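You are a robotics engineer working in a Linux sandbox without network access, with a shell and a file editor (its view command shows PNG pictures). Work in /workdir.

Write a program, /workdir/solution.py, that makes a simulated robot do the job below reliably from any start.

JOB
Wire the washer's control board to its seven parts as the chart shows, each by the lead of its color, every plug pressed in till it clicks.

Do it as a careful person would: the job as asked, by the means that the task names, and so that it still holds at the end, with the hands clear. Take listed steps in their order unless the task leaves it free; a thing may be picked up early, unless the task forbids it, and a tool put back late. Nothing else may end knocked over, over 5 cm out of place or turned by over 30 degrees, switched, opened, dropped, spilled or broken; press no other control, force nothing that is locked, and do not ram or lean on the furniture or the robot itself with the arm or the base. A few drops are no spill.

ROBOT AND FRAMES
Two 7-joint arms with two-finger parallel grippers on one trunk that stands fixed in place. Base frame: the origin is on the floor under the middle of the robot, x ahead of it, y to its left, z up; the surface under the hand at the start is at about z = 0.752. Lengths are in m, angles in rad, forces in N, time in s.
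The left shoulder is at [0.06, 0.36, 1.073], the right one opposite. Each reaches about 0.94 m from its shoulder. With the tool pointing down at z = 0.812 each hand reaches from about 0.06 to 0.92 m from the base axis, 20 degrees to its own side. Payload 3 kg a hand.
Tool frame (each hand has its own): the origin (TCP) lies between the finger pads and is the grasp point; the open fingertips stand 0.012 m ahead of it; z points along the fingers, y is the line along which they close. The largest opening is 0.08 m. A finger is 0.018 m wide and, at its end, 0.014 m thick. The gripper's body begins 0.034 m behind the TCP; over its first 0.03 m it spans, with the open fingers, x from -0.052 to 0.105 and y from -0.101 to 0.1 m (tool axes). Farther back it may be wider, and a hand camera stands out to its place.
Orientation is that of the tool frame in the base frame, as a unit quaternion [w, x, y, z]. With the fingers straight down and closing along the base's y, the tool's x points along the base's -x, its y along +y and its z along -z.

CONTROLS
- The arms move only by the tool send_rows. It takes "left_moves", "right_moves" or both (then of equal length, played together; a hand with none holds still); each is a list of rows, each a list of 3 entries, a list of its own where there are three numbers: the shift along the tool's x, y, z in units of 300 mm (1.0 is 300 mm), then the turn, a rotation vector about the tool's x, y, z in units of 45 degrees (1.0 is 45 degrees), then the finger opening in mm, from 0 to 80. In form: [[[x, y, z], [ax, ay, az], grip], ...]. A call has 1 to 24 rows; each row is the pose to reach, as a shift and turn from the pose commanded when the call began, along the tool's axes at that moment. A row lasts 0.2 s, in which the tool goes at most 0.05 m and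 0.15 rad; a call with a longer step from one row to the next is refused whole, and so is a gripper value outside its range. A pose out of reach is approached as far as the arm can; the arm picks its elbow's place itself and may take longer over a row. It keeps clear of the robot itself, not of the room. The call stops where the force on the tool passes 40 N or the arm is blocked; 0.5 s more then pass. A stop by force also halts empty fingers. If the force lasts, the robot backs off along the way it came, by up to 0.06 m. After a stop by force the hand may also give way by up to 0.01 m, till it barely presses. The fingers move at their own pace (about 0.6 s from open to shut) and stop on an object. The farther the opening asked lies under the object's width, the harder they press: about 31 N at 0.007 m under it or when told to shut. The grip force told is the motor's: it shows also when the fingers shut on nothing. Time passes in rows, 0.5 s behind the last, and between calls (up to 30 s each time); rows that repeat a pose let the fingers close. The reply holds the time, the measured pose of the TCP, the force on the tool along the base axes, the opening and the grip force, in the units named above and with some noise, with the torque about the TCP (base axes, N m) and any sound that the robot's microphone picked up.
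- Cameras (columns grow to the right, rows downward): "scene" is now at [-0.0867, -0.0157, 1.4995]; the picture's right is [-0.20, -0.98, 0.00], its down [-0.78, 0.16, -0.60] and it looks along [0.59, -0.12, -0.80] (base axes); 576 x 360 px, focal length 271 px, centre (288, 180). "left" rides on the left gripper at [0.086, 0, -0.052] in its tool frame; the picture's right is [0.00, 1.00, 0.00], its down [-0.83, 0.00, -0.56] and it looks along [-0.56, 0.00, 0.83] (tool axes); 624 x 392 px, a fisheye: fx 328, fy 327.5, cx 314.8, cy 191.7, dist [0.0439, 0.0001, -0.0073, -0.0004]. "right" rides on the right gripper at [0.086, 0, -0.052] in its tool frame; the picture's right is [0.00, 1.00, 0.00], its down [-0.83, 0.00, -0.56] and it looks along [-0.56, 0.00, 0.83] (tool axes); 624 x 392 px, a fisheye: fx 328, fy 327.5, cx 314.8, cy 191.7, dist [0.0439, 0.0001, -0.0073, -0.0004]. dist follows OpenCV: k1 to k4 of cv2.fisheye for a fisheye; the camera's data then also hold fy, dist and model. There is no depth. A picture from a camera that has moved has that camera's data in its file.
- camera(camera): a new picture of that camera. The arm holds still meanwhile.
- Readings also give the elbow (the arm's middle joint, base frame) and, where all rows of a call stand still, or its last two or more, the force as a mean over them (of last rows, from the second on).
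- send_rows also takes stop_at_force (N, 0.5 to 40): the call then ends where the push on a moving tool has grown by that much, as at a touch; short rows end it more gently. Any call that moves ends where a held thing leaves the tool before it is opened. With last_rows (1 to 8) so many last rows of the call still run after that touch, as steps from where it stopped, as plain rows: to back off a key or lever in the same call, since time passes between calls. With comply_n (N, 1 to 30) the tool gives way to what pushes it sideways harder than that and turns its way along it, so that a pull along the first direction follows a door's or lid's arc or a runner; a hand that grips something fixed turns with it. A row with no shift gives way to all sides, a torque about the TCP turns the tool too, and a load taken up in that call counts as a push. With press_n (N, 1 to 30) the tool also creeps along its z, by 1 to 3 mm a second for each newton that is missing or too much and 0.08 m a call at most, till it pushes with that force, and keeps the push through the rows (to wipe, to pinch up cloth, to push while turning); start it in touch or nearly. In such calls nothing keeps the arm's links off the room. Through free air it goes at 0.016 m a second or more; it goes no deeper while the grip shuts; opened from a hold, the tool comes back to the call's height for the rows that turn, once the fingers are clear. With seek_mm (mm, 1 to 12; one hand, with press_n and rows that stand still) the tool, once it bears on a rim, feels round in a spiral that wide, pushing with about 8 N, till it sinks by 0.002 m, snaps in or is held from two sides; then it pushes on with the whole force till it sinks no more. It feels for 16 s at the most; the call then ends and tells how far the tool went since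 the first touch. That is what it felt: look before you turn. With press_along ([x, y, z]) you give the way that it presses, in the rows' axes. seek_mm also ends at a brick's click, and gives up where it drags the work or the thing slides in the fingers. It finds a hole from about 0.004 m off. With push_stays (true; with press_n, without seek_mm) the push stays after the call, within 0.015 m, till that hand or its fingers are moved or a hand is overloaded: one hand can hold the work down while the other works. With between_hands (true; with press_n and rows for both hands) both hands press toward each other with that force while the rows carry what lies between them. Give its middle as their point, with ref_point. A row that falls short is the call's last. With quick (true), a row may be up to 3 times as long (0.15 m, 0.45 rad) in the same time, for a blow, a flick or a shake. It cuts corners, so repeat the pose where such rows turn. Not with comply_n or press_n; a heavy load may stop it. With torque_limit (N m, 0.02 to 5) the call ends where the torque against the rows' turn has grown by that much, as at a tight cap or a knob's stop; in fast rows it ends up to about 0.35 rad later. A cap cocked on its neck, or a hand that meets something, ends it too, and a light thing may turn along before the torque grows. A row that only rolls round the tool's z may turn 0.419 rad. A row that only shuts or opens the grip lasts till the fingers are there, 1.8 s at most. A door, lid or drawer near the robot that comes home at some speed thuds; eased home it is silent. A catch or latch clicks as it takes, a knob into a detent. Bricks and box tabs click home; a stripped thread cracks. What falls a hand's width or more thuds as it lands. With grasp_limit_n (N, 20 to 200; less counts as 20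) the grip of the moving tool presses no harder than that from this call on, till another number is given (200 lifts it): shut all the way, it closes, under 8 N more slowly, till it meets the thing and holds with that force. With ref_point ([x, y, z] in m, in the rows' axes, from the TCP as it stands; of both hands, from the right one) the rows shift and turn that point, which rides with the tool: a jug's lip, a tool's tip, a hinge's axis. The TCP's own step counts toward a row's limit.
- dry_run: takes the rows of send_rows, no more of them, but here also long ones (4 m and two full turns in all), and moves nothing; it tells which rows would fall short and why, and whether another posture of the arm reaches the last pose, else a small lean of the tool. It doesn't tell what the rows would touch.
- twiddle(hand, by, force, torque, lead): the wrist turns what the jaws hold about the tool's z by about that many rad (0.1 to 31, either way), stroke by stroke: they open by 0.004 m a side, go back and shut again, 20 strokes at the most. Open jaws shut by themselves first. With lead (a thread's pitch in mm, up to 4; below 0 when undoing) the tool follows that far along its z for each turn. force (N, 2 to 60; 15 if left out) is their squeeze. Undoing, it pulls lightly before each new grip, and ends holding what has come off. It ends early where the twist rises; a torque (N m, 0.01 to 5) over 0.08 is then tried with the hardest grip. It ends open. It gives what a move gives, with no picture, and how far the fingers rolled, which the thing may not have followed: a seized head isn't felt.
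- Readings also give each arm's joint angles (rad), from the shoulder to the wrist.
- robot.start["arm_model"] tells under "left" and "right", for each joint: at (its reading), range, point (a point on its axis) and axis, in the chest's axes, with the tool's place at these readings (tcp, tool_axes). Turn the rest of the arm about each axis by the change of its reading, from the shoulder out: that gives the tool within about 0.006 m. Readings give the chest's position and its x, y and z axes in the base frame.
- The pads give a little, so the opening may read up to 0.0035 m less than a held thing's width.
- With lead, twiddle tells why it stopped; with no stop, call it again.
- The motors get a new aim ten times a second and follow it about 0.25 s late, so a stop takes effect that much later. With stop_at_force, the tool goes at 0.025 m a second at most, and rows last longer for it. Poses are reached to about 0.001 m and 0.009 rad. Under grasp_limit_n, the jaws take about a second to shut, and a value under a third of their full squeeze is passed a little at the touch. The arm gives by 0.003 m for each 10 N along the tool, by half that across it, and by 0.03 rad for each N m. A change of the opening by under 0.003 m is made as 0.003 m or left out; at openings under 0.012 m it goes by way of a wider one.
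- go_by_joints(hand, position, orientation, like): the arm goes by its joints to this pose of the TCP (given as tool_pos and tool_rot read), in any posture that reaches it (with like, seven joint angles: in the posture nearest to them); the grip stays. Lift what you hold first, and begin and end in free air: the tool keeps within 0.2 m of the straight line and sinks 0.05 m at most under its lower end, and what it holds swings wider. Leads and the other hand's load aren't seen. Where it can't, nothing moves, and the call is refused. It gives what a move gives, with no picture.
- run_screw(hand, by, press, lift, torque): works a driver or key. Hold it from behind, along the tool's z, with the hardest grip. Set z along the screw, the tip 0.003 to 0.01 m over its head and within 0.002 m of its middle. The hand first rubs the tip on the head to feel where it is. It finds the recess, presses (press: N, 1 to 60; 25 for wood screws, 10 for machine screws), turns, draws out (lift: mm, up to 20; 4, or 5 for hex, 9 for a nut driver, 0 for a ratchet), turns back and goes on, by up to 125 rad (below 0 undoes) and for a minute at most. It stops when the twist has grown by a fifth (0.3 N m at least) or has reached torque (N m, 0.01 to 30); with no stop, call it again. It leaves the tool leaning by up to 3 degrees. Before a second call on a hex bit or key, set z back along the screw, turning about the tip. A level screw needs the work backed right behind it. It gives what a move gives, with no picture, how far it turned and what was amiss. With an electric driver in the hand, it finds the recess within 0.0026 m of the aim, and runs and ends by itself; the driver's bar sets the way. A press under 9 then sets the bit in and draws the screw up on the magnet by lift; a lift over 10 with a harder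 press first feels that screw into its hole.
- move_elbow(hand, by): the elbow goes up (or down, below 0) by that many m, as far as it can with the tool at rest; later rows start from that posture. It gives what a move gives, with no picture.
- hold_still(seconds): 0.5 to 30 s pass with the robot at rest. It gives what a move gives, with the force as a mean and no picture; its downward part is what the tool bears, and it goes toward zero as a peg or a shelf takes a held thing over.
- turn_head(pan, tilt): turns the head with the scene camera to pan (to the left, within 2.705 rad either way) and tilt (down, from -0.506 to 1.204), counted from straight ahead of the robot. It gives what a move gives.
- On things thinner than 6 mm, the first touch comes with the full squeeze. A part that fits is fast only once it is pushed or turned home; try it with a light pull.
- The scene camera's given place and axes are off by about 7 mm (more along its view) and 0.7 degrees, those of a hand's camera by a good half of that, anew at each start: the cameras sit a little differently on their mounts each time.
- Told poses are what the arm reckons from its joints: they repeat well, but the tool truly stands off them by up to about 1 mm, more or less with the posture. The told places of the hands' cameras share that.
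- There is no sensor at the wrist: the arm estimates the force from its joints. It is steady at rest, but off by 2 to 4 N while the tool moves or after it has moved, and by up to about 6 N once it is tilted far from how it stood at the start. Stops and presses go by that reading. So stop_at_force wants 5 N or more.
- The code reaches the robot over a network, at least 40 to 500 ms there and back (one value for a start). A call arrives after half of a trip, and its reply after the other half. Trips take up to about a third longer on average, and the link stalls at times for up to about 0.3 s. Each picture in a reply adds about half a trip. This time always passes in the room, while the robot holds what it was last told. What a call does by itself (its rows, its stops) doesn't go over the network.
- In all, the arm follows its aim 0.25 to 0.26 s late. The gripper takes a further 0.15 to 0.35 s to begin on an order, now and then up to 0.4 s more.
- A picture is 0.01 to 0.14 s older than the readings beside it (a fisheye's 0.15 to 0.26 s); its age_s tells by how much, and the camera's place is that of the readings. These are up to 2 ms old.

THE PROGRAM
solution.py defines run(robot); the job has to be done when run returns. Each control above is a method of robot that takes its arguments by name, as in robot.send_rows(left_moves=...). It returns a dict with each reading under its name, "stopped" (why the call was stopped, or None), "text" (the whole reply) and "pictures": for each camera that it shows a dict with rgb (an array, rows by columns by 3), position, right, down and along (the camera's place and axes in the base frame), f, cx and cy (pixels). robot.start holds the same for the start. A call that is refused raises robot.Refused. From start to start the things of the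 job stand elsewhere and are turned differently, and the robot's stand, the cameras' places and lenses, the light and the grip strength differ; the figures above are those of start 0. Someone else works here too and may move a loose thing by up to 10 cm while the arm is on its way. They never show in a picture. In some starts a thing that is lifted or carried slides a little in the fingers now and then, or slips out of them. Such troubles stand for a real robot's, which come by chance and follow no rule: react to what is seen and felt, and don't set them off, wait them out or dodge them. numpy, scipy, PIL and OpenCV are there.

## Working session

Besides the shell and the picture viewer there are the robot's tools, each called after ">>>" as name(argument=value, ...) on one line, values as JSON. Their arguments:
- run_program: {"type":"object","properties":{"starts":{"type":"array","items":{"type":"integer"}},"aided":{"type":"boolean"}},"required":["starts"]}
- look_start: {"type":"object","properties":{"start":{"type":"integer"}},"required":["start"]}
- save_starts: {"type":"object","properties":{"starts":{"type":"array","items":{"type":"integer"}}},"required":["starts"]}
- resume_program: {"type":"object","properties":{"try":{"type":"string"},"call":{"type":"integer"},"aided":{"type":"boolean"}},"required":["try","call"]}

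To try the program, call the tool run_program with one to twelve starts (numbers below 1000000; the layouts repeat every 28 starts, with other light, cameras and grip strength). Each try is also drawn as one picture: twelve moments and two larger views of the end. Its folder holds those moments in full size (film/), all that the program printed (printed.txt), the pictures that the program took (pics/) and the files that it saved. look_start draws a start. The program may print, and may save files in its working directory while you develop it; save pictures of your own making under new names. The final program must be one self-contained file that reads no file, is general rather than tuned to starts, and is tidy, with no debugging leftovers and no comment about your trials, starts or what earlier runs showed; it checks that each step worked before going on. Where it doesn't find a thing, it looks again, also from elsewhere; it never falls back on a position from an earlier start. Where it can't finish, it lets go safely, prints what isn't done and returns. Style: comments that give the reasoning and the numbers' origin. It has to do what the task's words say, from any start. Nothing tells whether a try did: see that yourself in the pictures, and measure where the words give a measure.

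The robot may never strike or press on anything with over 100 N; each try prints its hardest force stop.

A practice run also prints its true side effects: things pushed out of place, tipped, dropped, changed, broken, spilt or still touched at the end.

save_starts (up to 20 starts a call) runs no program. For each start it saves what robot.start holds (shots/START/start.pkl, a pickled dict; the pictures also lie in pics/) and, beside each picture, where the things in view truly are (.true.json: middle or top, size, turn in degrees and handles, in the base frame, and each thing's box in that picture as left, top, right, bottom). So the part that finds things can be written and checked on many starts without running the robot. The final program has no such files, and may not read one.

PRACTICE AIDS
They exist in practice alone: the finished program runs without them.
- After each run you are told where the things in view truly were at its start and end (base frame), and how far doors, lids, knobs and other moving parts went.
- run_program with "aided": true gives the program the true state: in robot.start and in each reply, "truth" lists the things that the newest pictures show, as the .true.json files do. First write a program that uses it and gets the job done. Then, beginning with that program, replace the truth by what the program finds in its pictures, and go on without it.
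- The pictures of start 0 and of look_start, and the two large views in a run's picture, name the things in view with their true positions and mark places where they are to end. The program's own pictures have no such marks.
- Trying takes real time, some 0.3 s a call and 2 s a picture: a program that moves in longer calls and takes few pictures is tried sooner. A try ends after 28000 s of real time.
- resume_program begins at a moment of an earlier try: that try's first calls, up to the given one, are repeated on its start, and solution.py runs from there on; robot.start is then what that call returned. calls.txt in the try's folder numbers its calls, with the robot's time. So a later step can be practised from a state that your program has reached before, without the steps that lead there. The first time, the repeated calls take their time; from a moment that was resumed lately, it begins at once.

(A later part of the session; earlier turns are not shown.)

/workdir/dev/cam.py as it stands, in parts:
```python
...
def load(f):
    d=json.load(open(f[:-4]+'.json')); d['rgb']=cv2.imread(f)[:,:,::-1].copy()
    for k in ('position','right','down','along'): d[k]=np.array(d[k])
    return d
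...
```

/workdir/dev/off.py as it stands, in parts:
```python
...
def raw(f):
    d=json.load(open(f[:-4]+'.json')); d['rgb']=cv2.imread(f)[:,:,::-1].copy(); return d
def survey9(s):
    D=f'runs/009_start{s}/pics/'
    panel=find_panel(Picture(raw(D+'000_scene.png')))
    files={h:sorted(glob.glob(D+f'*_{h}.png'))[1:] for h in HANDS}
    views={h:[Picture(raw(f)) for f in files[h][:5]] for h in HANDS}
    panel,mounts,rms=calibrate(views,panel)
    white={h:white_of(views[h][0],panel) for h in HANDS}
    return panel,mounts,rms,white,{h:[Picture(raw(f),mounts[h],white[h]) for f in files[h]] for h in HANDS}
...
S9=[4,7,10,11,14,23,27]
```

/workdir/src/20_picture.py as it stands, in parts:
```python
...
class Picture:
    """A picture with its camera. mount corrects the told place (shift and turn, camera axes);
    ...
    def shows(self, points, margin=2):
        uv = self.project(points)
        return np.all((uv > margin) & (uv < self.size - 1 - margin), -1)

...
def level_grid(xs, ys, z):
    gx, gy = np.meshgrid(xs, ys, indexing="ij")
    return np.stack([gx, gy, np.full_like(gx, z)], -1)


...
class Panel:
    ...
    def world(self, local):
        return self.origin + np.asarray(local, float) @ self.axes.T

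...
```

```bash
cd /workdir && cat dev/base.py dev/off.py dev/e4.py dev/e5.py dev/mont.py
```

```text
import numpy as np, cv2, time, pickle
from scipy.spatial.transform import Rotation as Rot

def quat_R(q): return Rot.from_quat([q[1],q[2],q[3],q[0]]).as_matrix()
def R_quat(R):
    q=Rot.from_matrix(R).as_quat(); return [float(q[3]),float(q[0]),float(q[1]),float(q[2])]
def rotv(v): return Rot.from_rotvec(v).as_matrix()
DOWN=np.diag([-1.,1.,-1.])
def tool_R(yaw,pitch):
    "pitch>0: fingers point forward (along yaw), camera side lower"
    return rotv([0,0,yaw])@rotv([0,-pitch,0])@DOWN

class Bot:
    def __init__(s,robot):
        s.r=robot; s.last=robot.start
        s.grip={h:robot.start[h+'_grip_width']*1000 for h in ('left','right')}
        s.cmd={h:s.pose(h) for h in ('left','right')}
    def pose(s,h): return np.array(s.last[h+'_tool_pos']),quat_R(s.last[h+'_tool_rot'])
    def move(s,h,p,R,grip=None,step=0.045,turn=0.14,**kw):
        if grip is not None: s.grip[h]=grip
        p=np.array(p,float)
        while True:
            p0,R0=s.pose(h)
            d=R0.T@(p-p0); w=Rot.from_matrix(R0.T@R).as_rotvec()
            n=max(1,int(np.ceil(max(np.linalg.norm(d)/step,np.linalg.norm(w)/turn))))
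            rows=[[list(d*k/n/0.3),list(w*k/n/(np.pi/4)),float(s.grip[h])] for k in range(1,min(n,24)+1)]
            s.last=s.r.send_rows(**{h+'_moves':rows},**kw)
            if n<=24 or s.last['stopped']: break
        if s.last['stopped']: print('STOPPED',s.last['stopped'])
        return s.last
    def look(s,c):
        return s.r.camera(camera=c)['pictures'][c]
    def view(s,h,target,dist,yaw,pitch,grip=None):
        R=tool_R(yaw,pitch)
        al=R@np.array([-0.56,0,0.83]); p=np.array(target)-al*dist-R@np.array([0.086,0,-0.052])
        s.move(h,p,R,grip); return s.look(h)

class Kin:
    def __init__(s,start,h):
        m=start['arm_model'][h]; s.at=np.array(m['at']); s.lim=np.array(m['range'])
        s.pt=np.array(m['point'])+start['chest position']; s.ax=np.array(m['axis']); s.ax/=np.linalg.norm(s.ax,axis=1)[:,None]
        s.tcp=np.array(m['tcp'])+start['chest position']; s.R=np.array(m['tool_axes']).T
        s.K=[np.cross(np.eye(3),a) for a in s.ax]
    def fk(s,q):
        R=np.eye(3);t=np.zeros(3);P=[];A=[]
        for i in range(7):
            P.append(R@s.pt[i]+t);A.append(R@s.ax[i])
            d=q[i]-s.at[i];K=s.K[i];Ri=np.eye(3)+np.sin(d)*K+(1-np.cos(d))*K@K
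            t=t+R@(s.pt[i]-Ri@s.pt[i]);R=R@Ri
        return R@s.tcp+t,R@s.R,np.array(P),np.array(A)
    def ik(s,p,R,q,n=60,pull=0.0):
        q=np.array(q,float);mid=s.lim.mean(1);half=(s.lim[:,1]-s.lim[:,0])/2
        for it in range(n):
            p0,R0,P,A=s.fk(q);e=np.r_[p-p0,0.3*Rot.from_matrix(R@R0.T).as_rotvec()]
            J=np.vstack([np.cross(A,p0-P).T,0.3*A.T]);Ji=J.T@np.linalg.inv(J@J.T+1e-4*np.eye(6))
            m=half-abs(q-mid); g=-np.sign(q-mid)*np.clip(0.6-m,0,None)*pull*(it<n-8)
            dq=Ji@e+(np.eye(7)-Ji@J)@g;dq*=min(1,0.3/(abs(dq).max()+1e-9))
            q=np.clip(q+dq,s.lim[:,0],s.lim[:,1])
        return q,np.linalg.norm(e),(half-abs(q-mid)).min()
# offline loader of the src modules
import glob,json,sys,time,pickle,os
for f in sorted(glob.glob('/workdir/src/*.py')): exec(compile(open(f).read(),f,'exec'))
np.set_printoptions(precision=4,suppress=True,linewidth=170)
def raw(f):
    d=json.load(open(f[:-4]+'.json')); d['rgb']=cv2.imread(f)[:,:,::-1].copy(); return d
def survey9(s):
    D=f'runs/009_start{s}/pics/'
    panel=find_panel(Picture(raw(D+'000_scene.png')))
    files={h:sorted(glob.glob(D+f'*_{h}.png'))[1:] for h in HANDS}
    views={h:[Picture(raw(f)) for f in files[h][:5]] for h in HANDS}
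    panel,mounts,rms=calibrate(views,panel)
    white={h:white_of(views[h][0],panel) for h in HANDS}
    return panel,mounts,rms,white,{h:[Picture(raw(f),mounts[h],white[h]) for f in files[h]] for h in HANDS}
def truth(s):
    out={}
    for c in ['scene','left','right']:
        for t in json.load(open(f'shots/{s%28}/pics/000_{c}.true.json'))['things']:
            if 'plug' in t['name']: out[tuple(t['centre'])]=t['name'].split()[0]
    return out
S9=[4,7,10,11,14,23,27]
def rep(tag,o,h='right'):
    print(tag,o['time'],o[h+'_tool_pos'],o[h+'_wrist_force'],o[h+'_ft_torque'],o[h+'_grip_width'],'|',o['stopped'],'|',[l for l in o['text'].split('\n') if not l.startswith(('left','right','chest','head','time'))],{k:v for k,v in o.items() if 'sound' in k or 'heard' in k})
def run(robot):
    b=Bot(robot); t0=time.time()
    r=np.radians
    yaw=r(-65); c=np.array([np.cos(yaw),np.sin(yaw),0])
    P=np.array([0.507,-0.392,0.748])+0.012*c
    R=tool_R(yaw,r(-45))
    b.move('right',P+[0,0,0.06],R,grip=28)
    b.move('right',P+[0,0,0.025],R)
    o=b.move('right',P+[0,0,0.0075],R,step=0.005)
    o=b.move('right',P+[0,0,0.0075],R,grip=0); rep('grip',o)
    p,R=b.pose('right')
    tip=R.T@(np.array([0.507,-0.392,0.748])-0.0185*c-p); n=R.T@-c
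    b.move('right',P+[0,0,0.15],R)
    R=tool_R(r(-90),r(-45)); V=np.array([0.47,-0.3,1.02])
    b.move('right',V-R@tip,R); b.look('right')
    RH=tool_R(r(-90),r(90))@rotv([0,0,r(-90)])
    o=b.move('left',V+[0,0.12,0],RH,grip=34); rep('H far',o,'left'); b.look('left')
    o=b.move('left',V+[0,0.035,0],RH); rep('H near',o,'left'); b.look('left'); b.look('right'); b.look('scene')
    o=b.move('left',V,RH,step=0.01); rep('H at',o,'left'); b.look('left')
    o=b.move('left',V,RH,grip=0); rep('H shut',o,'left'); rep('T',o); b.look('left'); b.look('right')
    o=b.move('right',V-R@tip,R,grip=32); rep('T open',o)
    R=tool_R(r(-90),r(-90))
    o=b.move('right',V-[0,0.0285,0],R); rep('T turn',o); b.look('left'); b.look('right')
    o=b.move('right',V-[0,0.0285,0],R,grip=0); rep('T shut',o); rep('H',o,'left')
    o=b.move('left',V,RH,grip=34)
    o=b.move('left',V+[0,0.035,0],RH); b.look('left'); b.look('right')
    o=b.move('left',V+[0,0.4,0],RH)
    b.move('left',[0.45,0.16,0.93],tool_R(r(-90),r(35)))
    tip=np.array([0,0,0.0285]); R=DOWN
    S=np.array([0.4549,-0.1002-0.084,0.779])
    b.move('right',S+[0,0,0.2],R)
    still=[[[0,0,0],[0,0,0],0]]*8
    for off in [(0,0),(0.003,0),(0,0.003)]:
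        b.move('right',S+[off[0],off[1],0.006]-R@tip,R); b.look('right')
        o=b.move('right',S+[off[0],off[1],-0.016]-R@tip,R,step=0.002,stop_at_force=6); rep('touch',o)
        o=robot.send_rows(right_moves=still,press_n=25,seek_mm=4); b.last=o; rep('seek',o)
        print('tip',b.pose('right')[0]+b.pose('right')[1]@tip-S)
        b.look('right'); b.look('left')
        p,_=b.pose('right')
        o=b.move('right',p+[0,0,0.025],R,step=0.002); rep('pull',o)
    print(time.time()-t0)
SOCK=np.array([[0,0.042*(3-i),0.779] for i in range(7)]+[[0.155,0.062*(3-i),0.7985] for i in range(7)])
def run(robot):
    b=Bot(robot); t0=time.time(); r=np.radians
    _,x,y,a,_=find(robot.start['pictures']['scene'])
    C=np.array([x+0.06,y,0.78])
    for h,sg in (('left',1),('right',-1)):
        o='right' if h=='left' else 'left'
        b.move(o,[0.45,-sg*0.42,1.08],DOWN)
        b.view(h,C,0.36,0,r(-20))
        b.view(h,C,0.27,r(-50),r(-15))
        b.view(h,C,0.27,r(50),r(-15))
        b.view(h,C,0.27,sg*r(80),r(-50))
        b.view(h,C+[0.03,0,0],0.30,-sg*r(15),r(10))
        b.view(h,[x+0.30,y,0.87],0.36,-sg*r(10),r(25))
        b.view(h,[x+0.08,y+sg*0.33,0.74],0.42,0,r(-25))
        b.view(h,[x+0.08,y+sg*0.33,0.74],0.33,sg*r(90),r(-40))
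        print(b.last[h+'_joint angles'])
    t=b.last['time']
    o=robot.go_by_joints(hand='right',position=[0.45,-0.42,1.08],orientation=R_quat(DOWN),like=[0,-0.4,0,2.5,0,1,0]); print(o['time']-t,o['right_joint angles'])
    print(time.time()-t0)
import sys,cv2,numpy as np
# mont.py out cols scale files...
out,cols,sc=sys.argv[1],int(sys.argv[2]),float(sys.argv[3])
ims=[]
for f in sys.argv[4:]:
    im=cv2.imread(f)
    if 'left' in f or 'right' in f: im=im[::-1,::-1].copy()
    im=cv2.resize(im,None,fx=sc,fy=sc,interpolation=cv2.INTER_CUBIC if sc>=1 else cv2.INTER_AREA)
    cv2.putText(im,f.split('/')[-1][:-4],(3,12),0,0.45,(255,0,255),1); ims.append(im)
H=max(i.shape[0] for i in ims);W=max(i.shape[1] for i in ims)
ims=[cv2.copyMakeBorder(i,0,H-i.shape[0],0,W-i.shape[1],0) for i in ims]
while len(ims)%cols: ims.append(np.zeros_like(ims[0]))
cv2.imwrite(out,np.vstack([np.hstack(ims[i:i+cols]) for i in range(0,len(ims),cols)]))
```

View /workdir/start0/pics/000_scene.png

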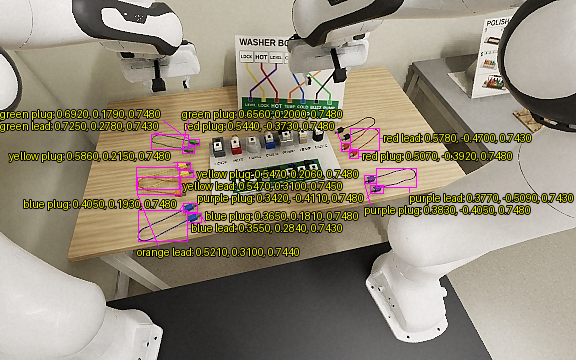

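```bash
cd /workdir && ls runs/009_start4/pics runs/008_start0/pics | grep png | tr '\n' ' '; python3 dev/mont.py v/a.png 3 1 $(for s in 4 7 10 11 14 23; do ls runs/009_start$s/pics/*_left.png | sed -n 8p; done) $(for s in 4 7 10 11 14 23; do ls runs/009_start$s/pics/*_right.png | sed -n 8p; done); cat shots/4/pics/000_scene.true.json | head -c 1500
```

```text
000_left.png 000_right.png 000_scene.png 009_right.png 011_left.png 014_left.png 015_right.png 016_scene.png 018_left.png 020_left.png 022_right.png 025_left.png 027_right.png 032_left.png 033_right.png 040_right.png 044_right.png 045_left.png 049_right.png 053_right.png 054_left.png 058_right.png 062_right.png 063_left.png 000_left.png 000_right.png 000_scene.png 004_left.png 006_left.png 009_left.png 011_left.png 014_left.png 016_left.png 018_left.png 021_left.png 025_right.png 028_right.png 030_right.png 033_right.png 035_right.png 038_right.png 040_right.png 043_right.png {"time_s": 0.0, "things": [{"name": "yellow lead", "centre": [0.461, 0.43, 0.743], "corners": [[0.442, 0.353, 0.748], [0.484, 0.354, 0.748], [0.476, 0.491, 0.742], [0.442, 0.49, 0.742]], "top_z": 0.748, "box": [154, 158, 196, 171]}, {"name": "yellow plug", "centre": [0.442, 0.328, 0.748], "size": [0.016, 0.016, 0.037], "yaw": -88.0, "tilt": 90, "foot_top_z": [0.74, 0.756], "box": [194, 166, 207, 173]}, {"name": "yellow plug", "centre": [0.484, 0.329, 0.748], "size": [0.016, 0.016, 0.037], "yaw": -86.0, "tilt": 90, "foot_top_z": [0.74, 0.756], "box": [196, 157, 210, 163]}, {"name": "red lead", "centre": [0.39, -0.33, 0.743], "corners": [[0.398, -0.392, 0.742], [0.423, -0.257, 0.748], [0.382, -0.25, 0.748], [0.366, -0.39, 0.742]], "top_z": 0.748, "box": [376, 183, 422, 204]}, {"name": "red plug", "centre": [0.386, -0.226, 0.748], "size": [0.016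, 0.016, 0.037], "yaw": -101.0, "tilt": 90, "foot_top_z": [0.74, 0.756], "box": [362, 190, 376, 197]}, {"name": "red plug", "centre": [0.427, -0.232, 0.748], "size": [0.016, 0.016, 0.037], "yaw": -103.0, "tilt": 90, "foot_top_z": [0.74, 0.756], "box": [363, 179, 377, 187]}, {"name": "purple lead", "centre": [0.309, -0.33, 0.743], "corners": [[0.319, -0.395, 0.742], [0.335, -0.255, 0.748], [0.293, -0.252, 0.748], [0.29, -0.393, 0.742]], "top_z": 0.748, "box": [380, 207, 428, 227]}, {"name": "purple plug", "centre": [0.295, -0.228, 0.748], "size": [0.016, 0.016, 0.037], "yaw": -94.0, "tilt": 90, "foot_top_z": [0.74, 0.756], "box": [365, 215
```

View /workdir/v/a.png

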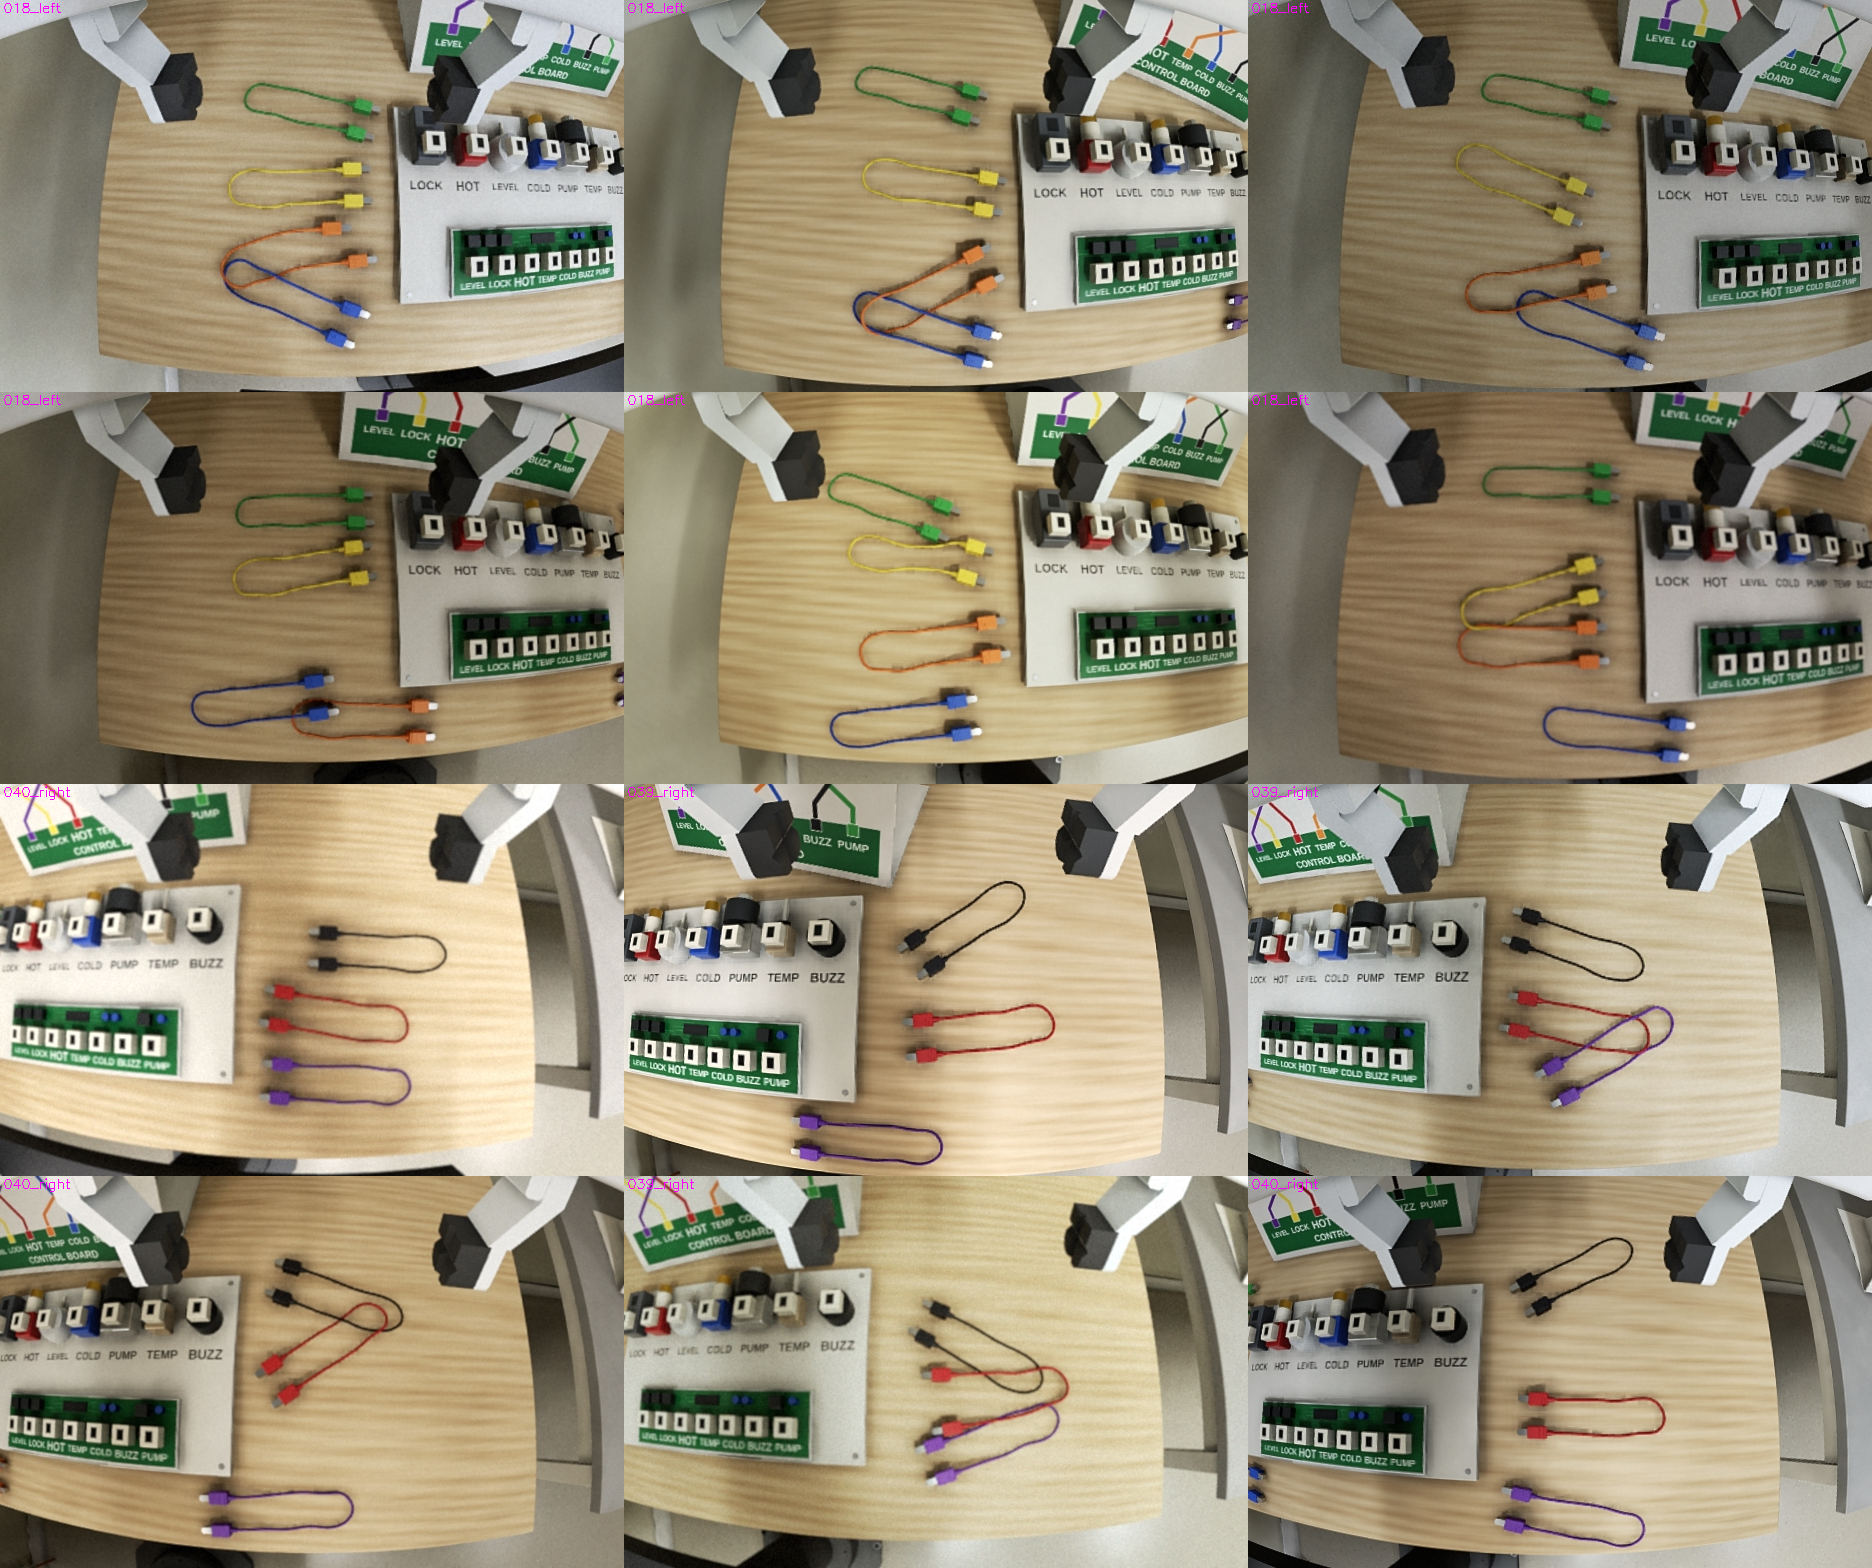

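```bash
cd /workdir && ls runs/006_start0/pics runs/005_start0/pics | grep png | tr '\n' ' '; D=runs/008_start0/pics; python3 dev/mont.py v/a.png 3 1 $D/009_right.png $D/011_left.png $D/014_left.png $D/015_right.png $D/020_left.png $D/025_left.png $D/027_right.png $D/033_right.png $D/040_right.png $D/044_right.png $D/045_left.png $D/016_scene.png;  python3 dev/mont.py v/b.png 3 1 $(ls runs/006_start0/pics/*.png | tail -n +4)
```

```text
000_left.png 000_right.png 000_scene.png 003_right.png 006_right.png 008_right.png 010_right.png 013_right.png 016_right.png 018_right.png 021_right.png 023_right.png 026_right.png 030_left.png 031_scene.png 032_right.png 000_left.png 000_right.png 000_scene.png 002_right.png 007_right.png 009_right.png 012_right.png 013_scene.png 015_left.png 018_left.png 020_left.png 023_left.png 025_left.png 027_scene.png 029_left.png 030_scene.png 032_left.png 035_left.png 036_right.png 
```

View /workdir/v/a.png

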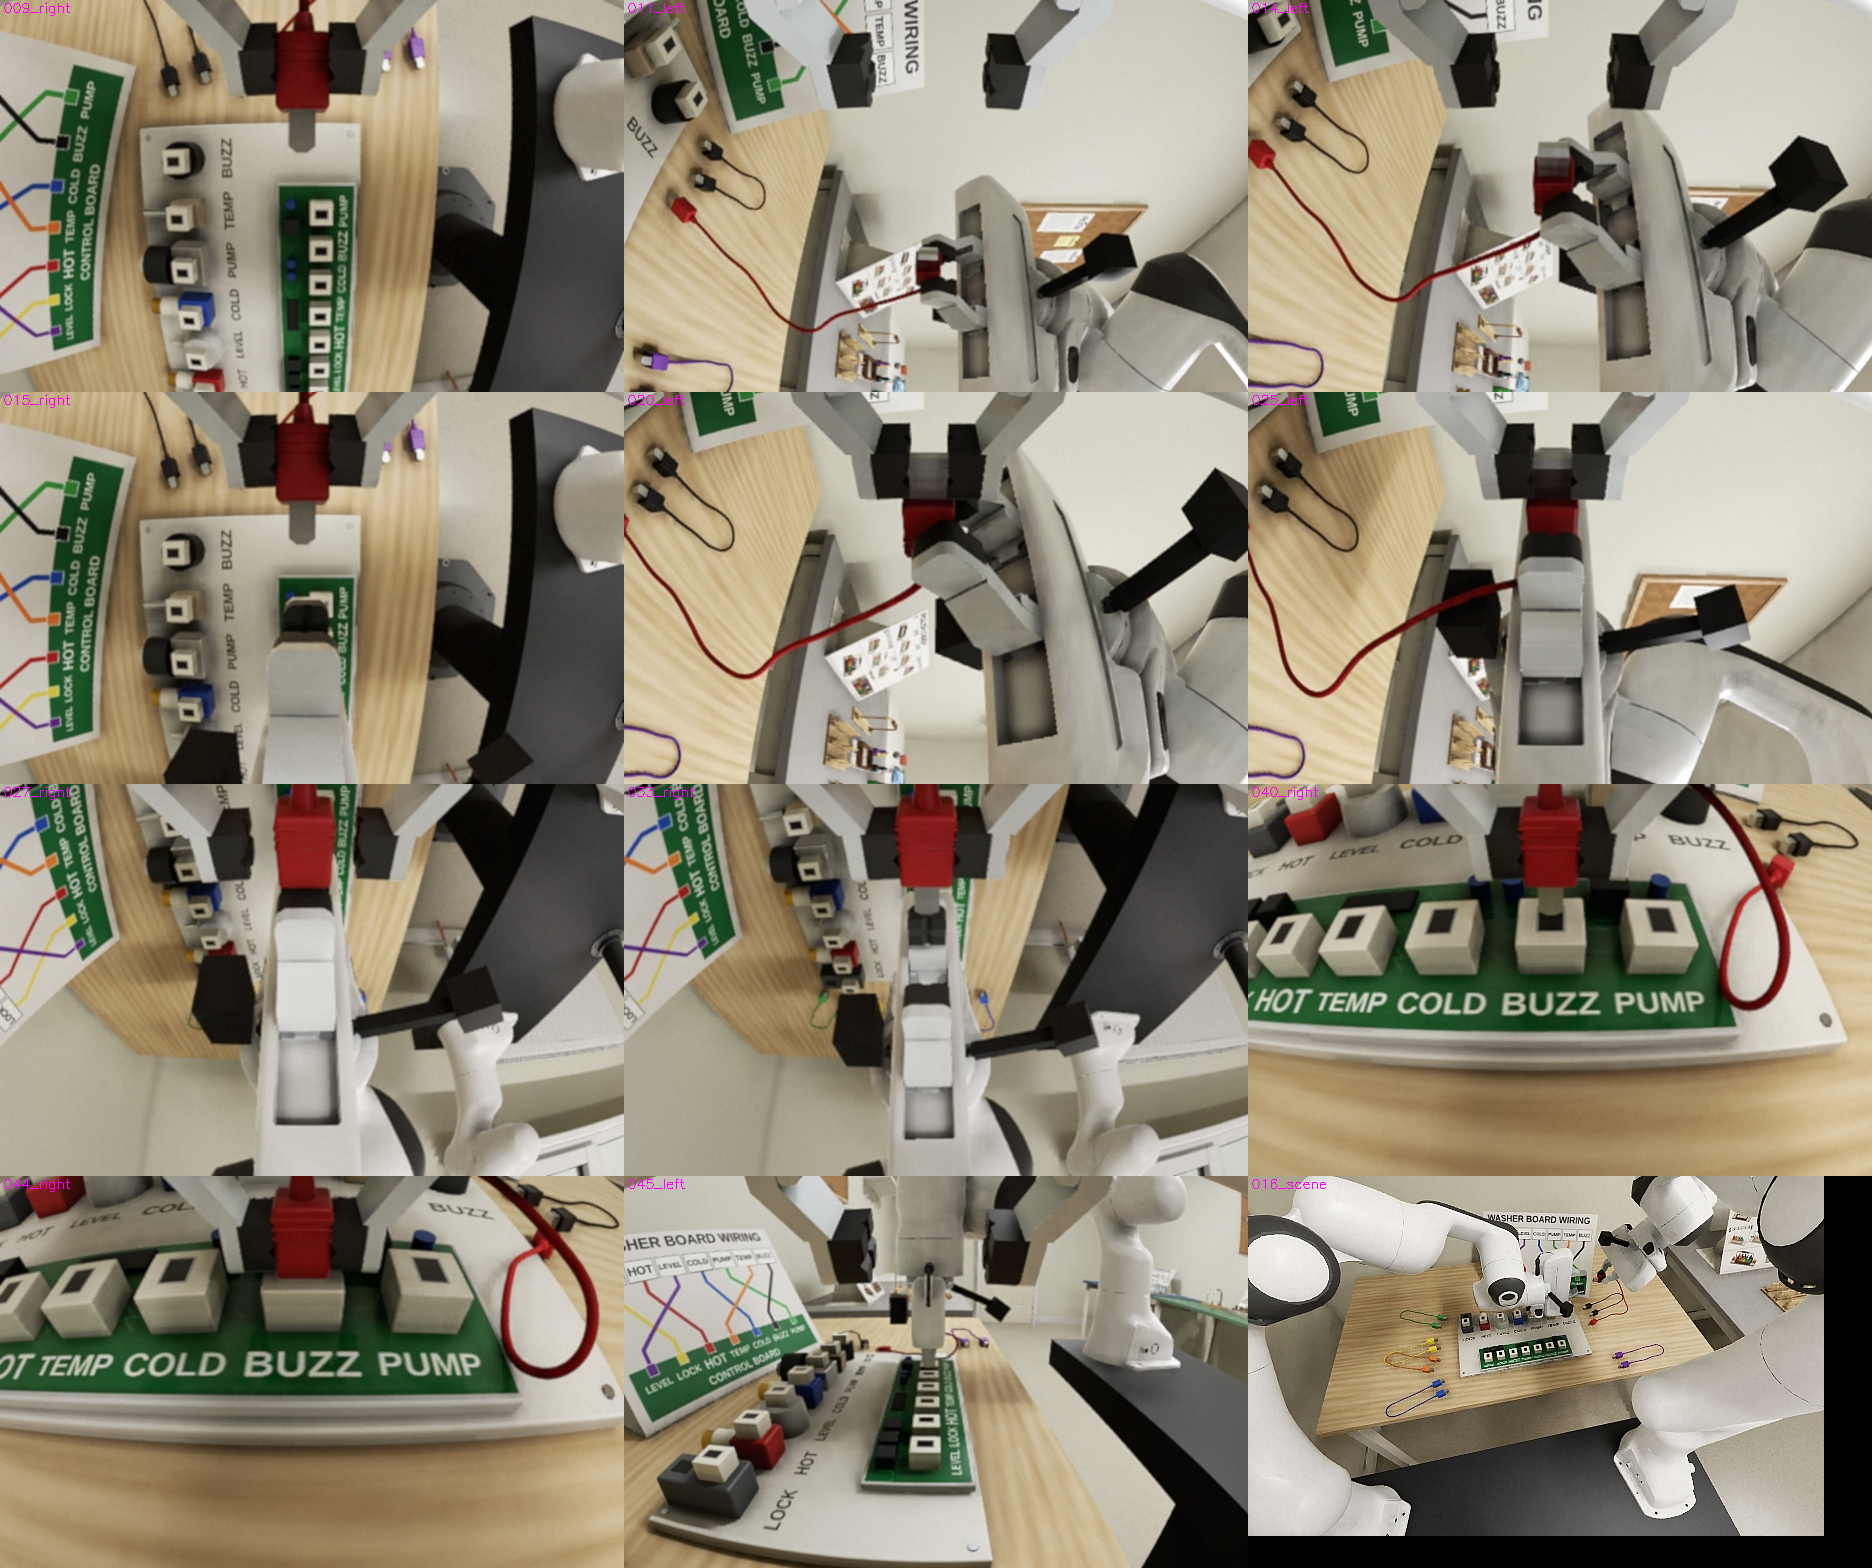

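View /workdir/v/b.png

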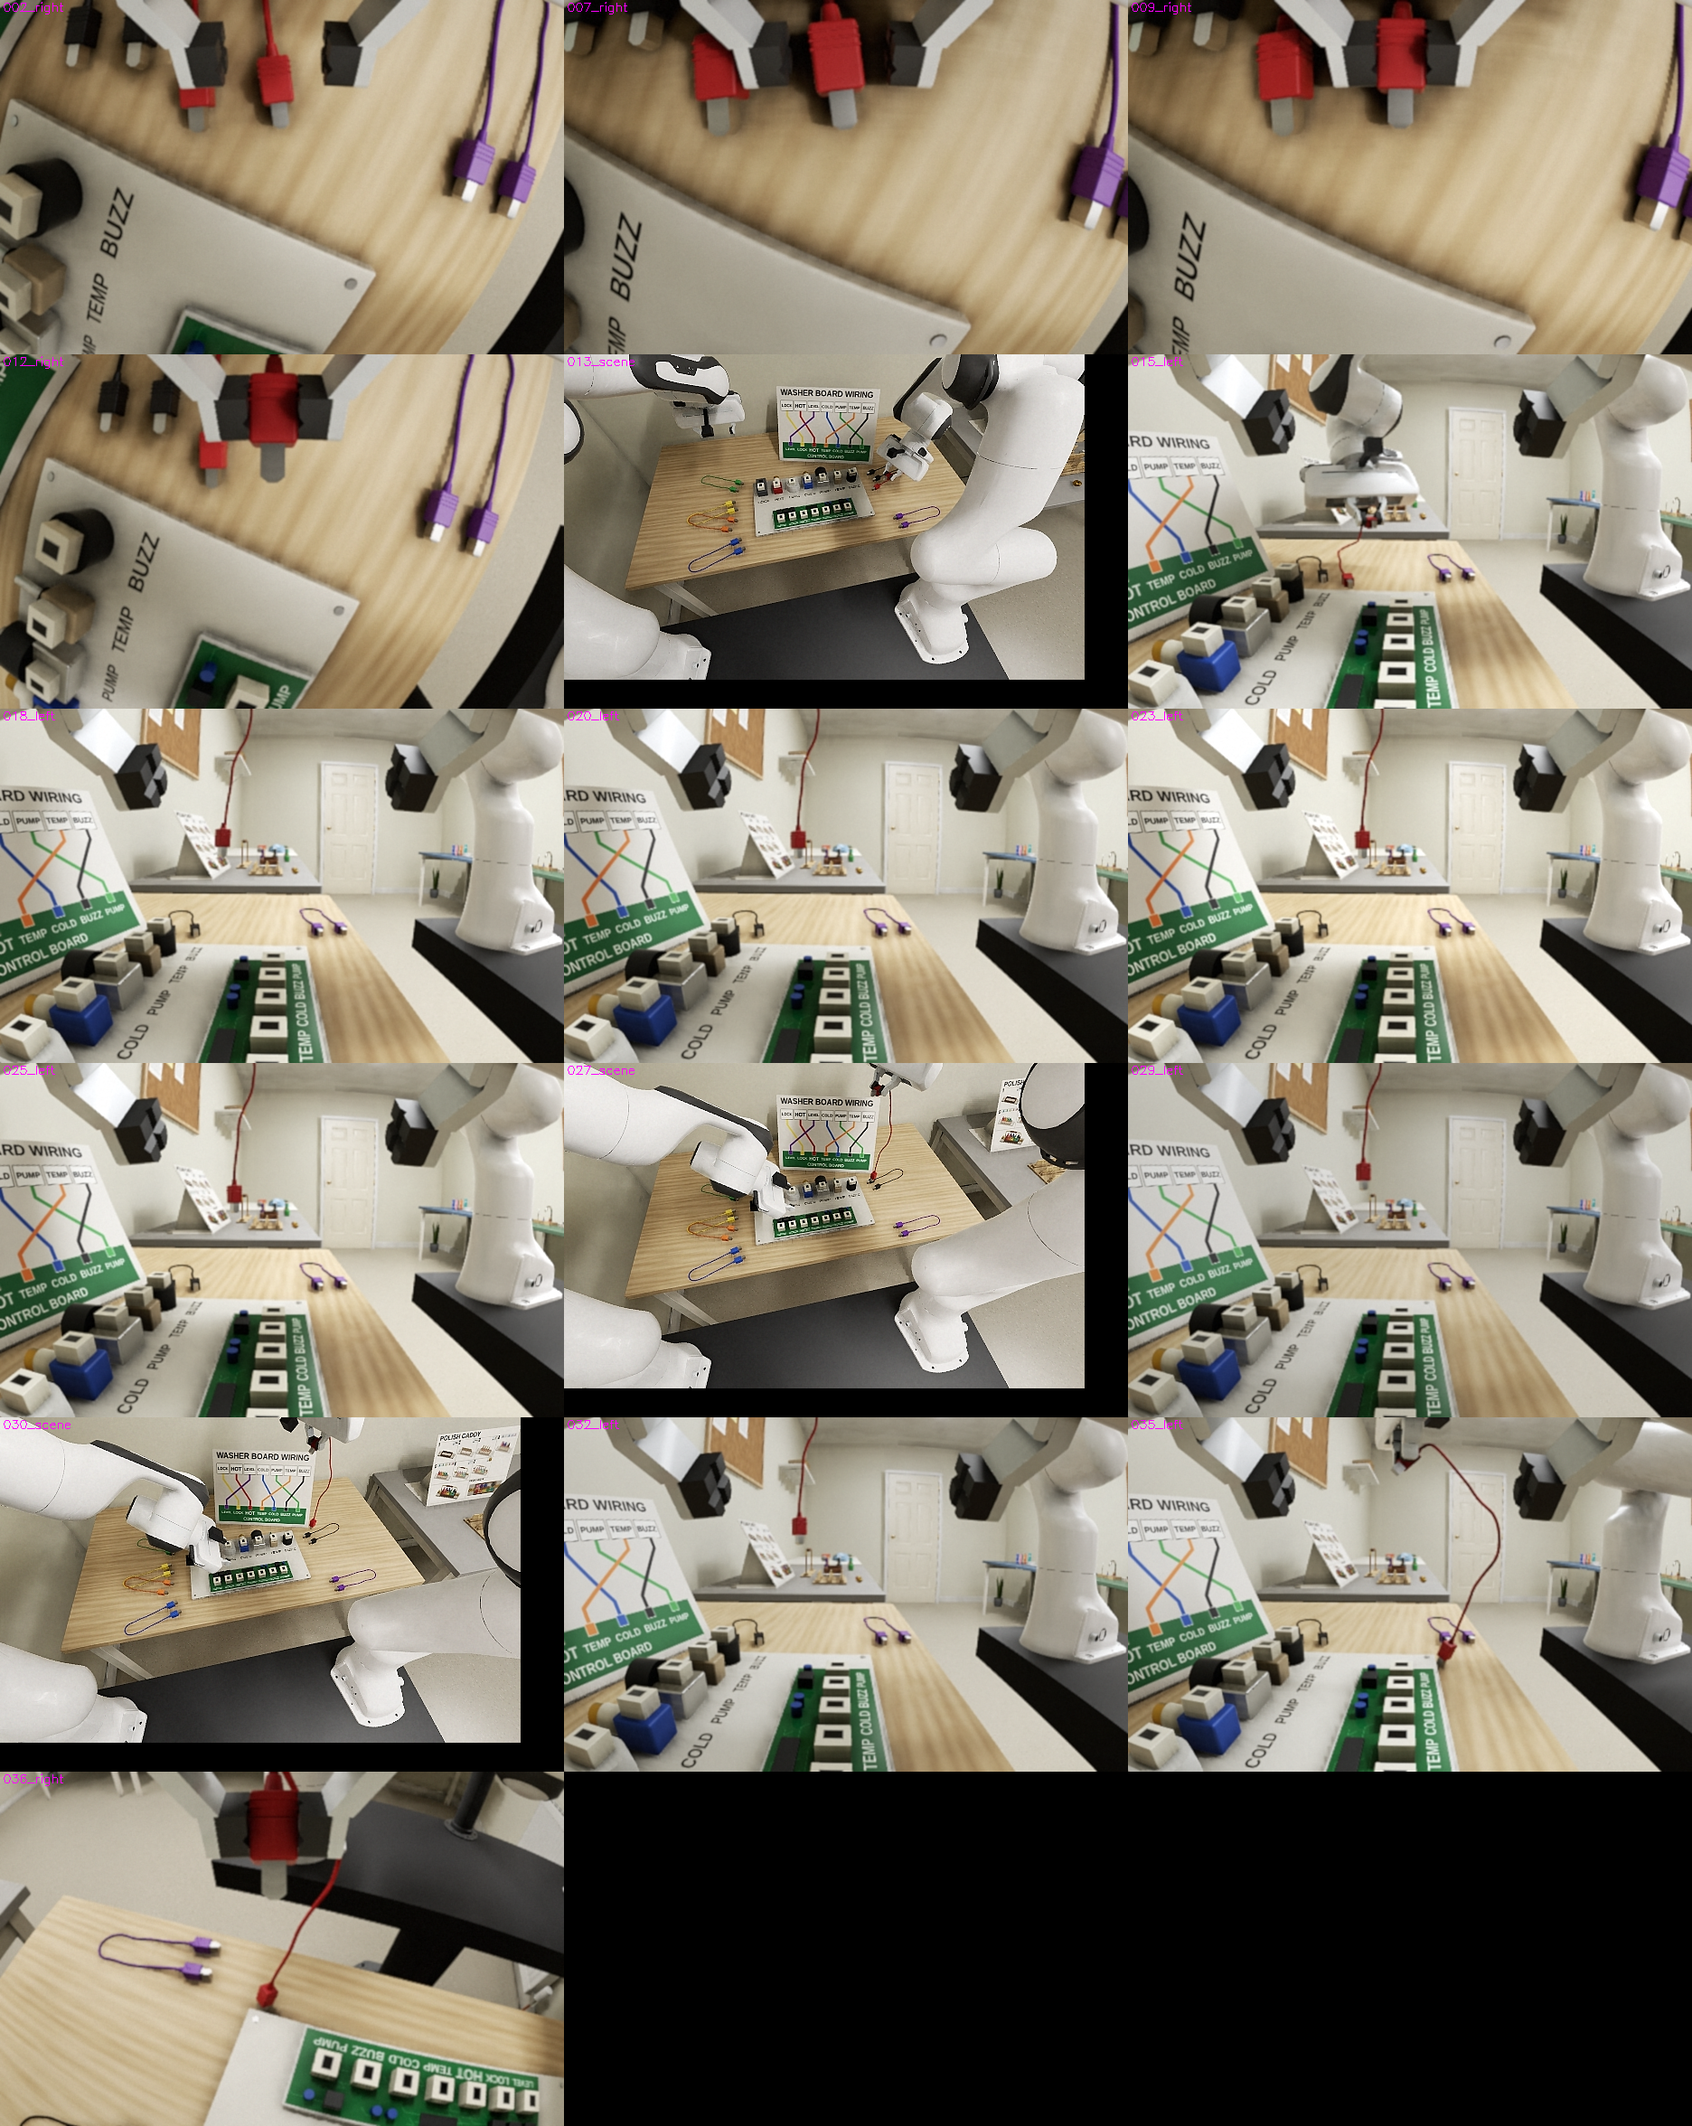

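```bash
cd /workdir && python3 dev/mont.py v/a.png 3 0.8 $(for s in 4 7 10 11 14 23; do ls runs/009_start$s/pics/*_left.png | sed -n 7p; done) $(for s in 4 7 27; do ls runs/009_start$s/pics/*_right.png | sed -n 7p; done)
```

```text
(no output)
```

View /workdir/v/a.png

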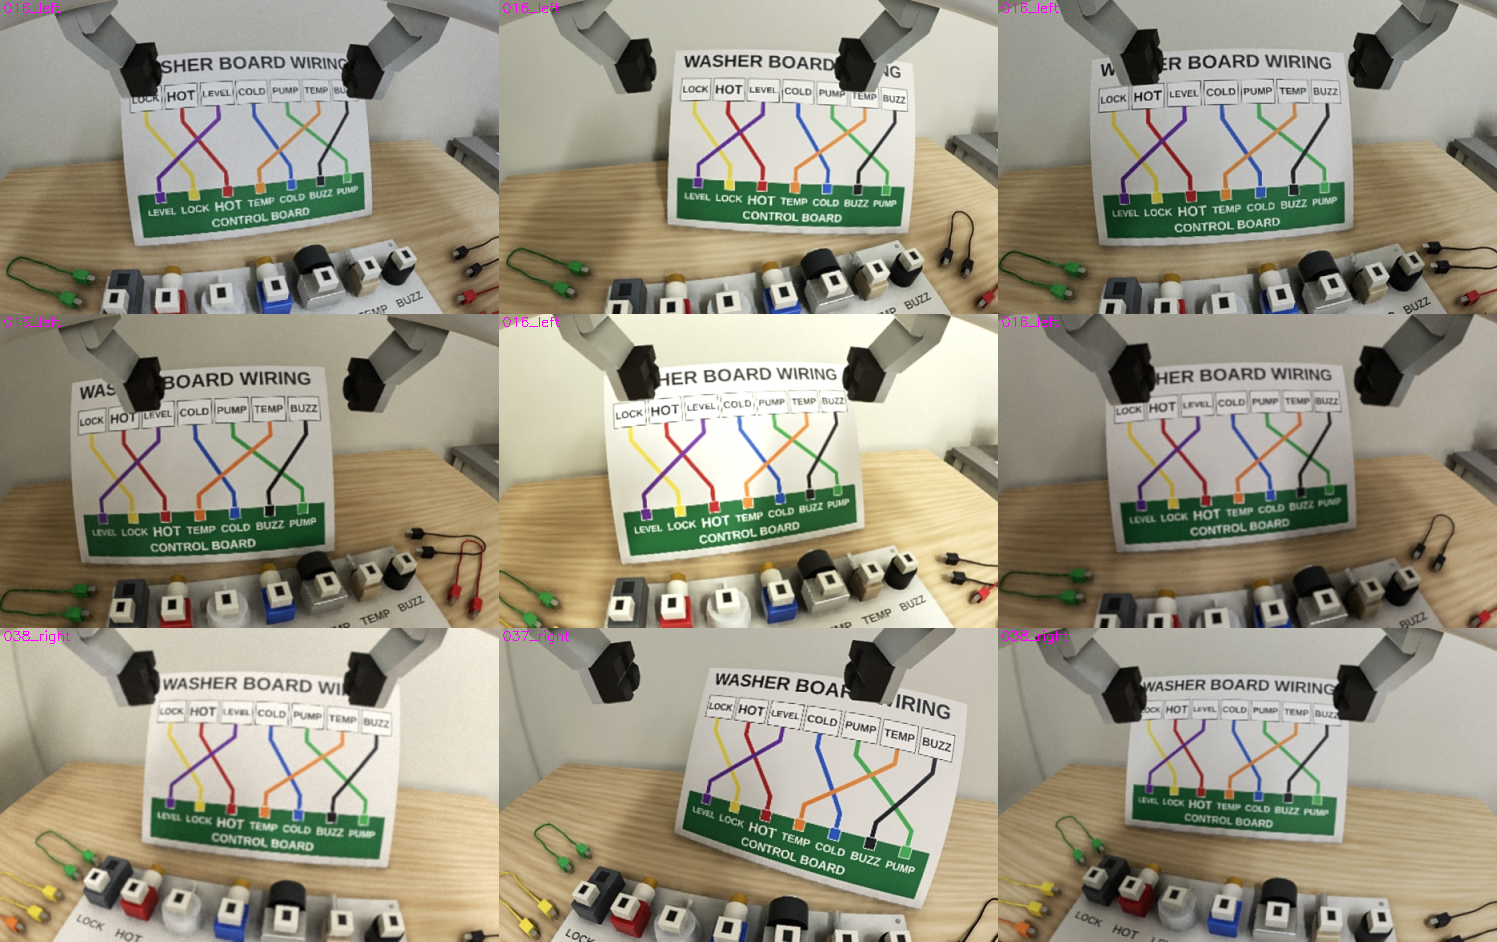

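```bash
cd /workdir && cat > dev/cache9.py <<'E'
exec(open('dev/off.py').read())
out={}
for s in S9:
    panel,mounts,rms,white,pics=survey9(s); out[s]=(panel.values,mounts,white); print(s,panel.values,rms,white)
pickle.dump(out,open('dev/cal9.pkl','wb'))
E
python3 dev/cache9.py
cat >> dev/off.py <<'E'
def get9(s):
    v,mounts,white=pickle.load(open('/workdir/dev/cal9.pkl','rb'))[s]
    D=f'/workdir/runs/009_start{s}/pics/'
    return Panel(*v),{h:[Picture(raw(f),mounts[h],white[h]) for f in sorted(glob.glob(D+f'*_{h}.png'))[1:]] for h in HANDS}
E
cat > dev/t6.py <<'E'
exec(open('dev/off.py').read())
ims=[]
for s in S9:
    panel,pics=get9(s)
    H=np.zeros((100,360))
    for h in HANDS:
        for p in pics[h][6:8]:
            g=panel.world(level_grid(np.arange(-.12,.3,.001),SIDE[h]*np.arange(.24,.5,.001),0.008))
            rgb=p.at(g)[p.shows(g)]
            hsv=cv2.cvtColor(rgb[None]/255,cv2.COLOR_RGB2HSV)[0]
            ok=hsv[:,2]>0.3*np.median(hsv[:,2])
            H+=np.histogram2d(1-hsv[ok,1],(hsv[ok,0]+40)%360,bins=(100,360),range=((0,1),(0,360)))[0]
    im=cv2.applyColorMap(np.clip(np.log1p(H)*45,0,255).astype('uint8'),cv2.COLORMAP_INFERNO)
    im[::20,::4]=(255,255,255); im[::4,::20]=(255,255,255); im[:,40]=(0,255,0)
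    ims.append(cv2.resize(im,None,fx=2,fy=2,interpolation=0))
ims.append(ims[0]*0)
cv2.imwrite('v/a.png',np.vstack([np.hstack(ims[i:i+2]) for i in range(0,8,2)]))
E
python3 dev/t6.py
```

```text
4 [ 0.3548  0.0497  0.7395 -0.0013] 0.2172434125574906 {'left': array([0.9895, 1.0006, 1.0099], dtype=float32), 'right': array([1.0331, 1.0101, 0.9568], dtype=float32)}
7 [ 0.6049 -0.0003  0.7402  0.0034] 0.49705688415936405 {'left': array([1.0146, 1.0134, 0.972 ], dtype=float32), 'right': array([1.034 , 1.0097, 0.9564], dtype=float32)}
10 [ 0.4056  0.0002  0.7406 -0.0069] 0.4768195761168565 {'left': array([1.004 , 1.0051, 0.9908], dtype=float32), 'right': array([0.9954, 1.0094, 0.9951], dtype=float32)}
11 [ 0.555  -0.1008  0.7399  0.0048] 0.27524085648169855 {'left': array([1.0644, 1.0255, 0.9101], dtype=float32), 'right': array([1.0706, 1.0209, 0.9085], dtype=float32)}
14 [ 0.4048 -0.1003  0.7402 -0.0016] 0.41270117929007527 {'left': array([1.041 , 1.0278, 0.9312], dtype=float32), 'right': array([1.0387, 1.0298, 0.9315], dtype=float32)}
23 [ 0.4053 -0.0498  0.7397  0.004 ] 0.25373184014118966 {'left': array([1.029 , 1.0022, 0.9688], dtype=float32), 'right': array([1.0082, 1.0145, 0.9773], dtype=float32)}
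27 [ 0.4058 -0.15    0.739   0.0083] 0.35579483969513287 {'left': array([1.0399, 1.0043, 0.9558], dtype=float32), 'right': array([1.0186, 1.0098, 0.9716], dtype=float32)}
```

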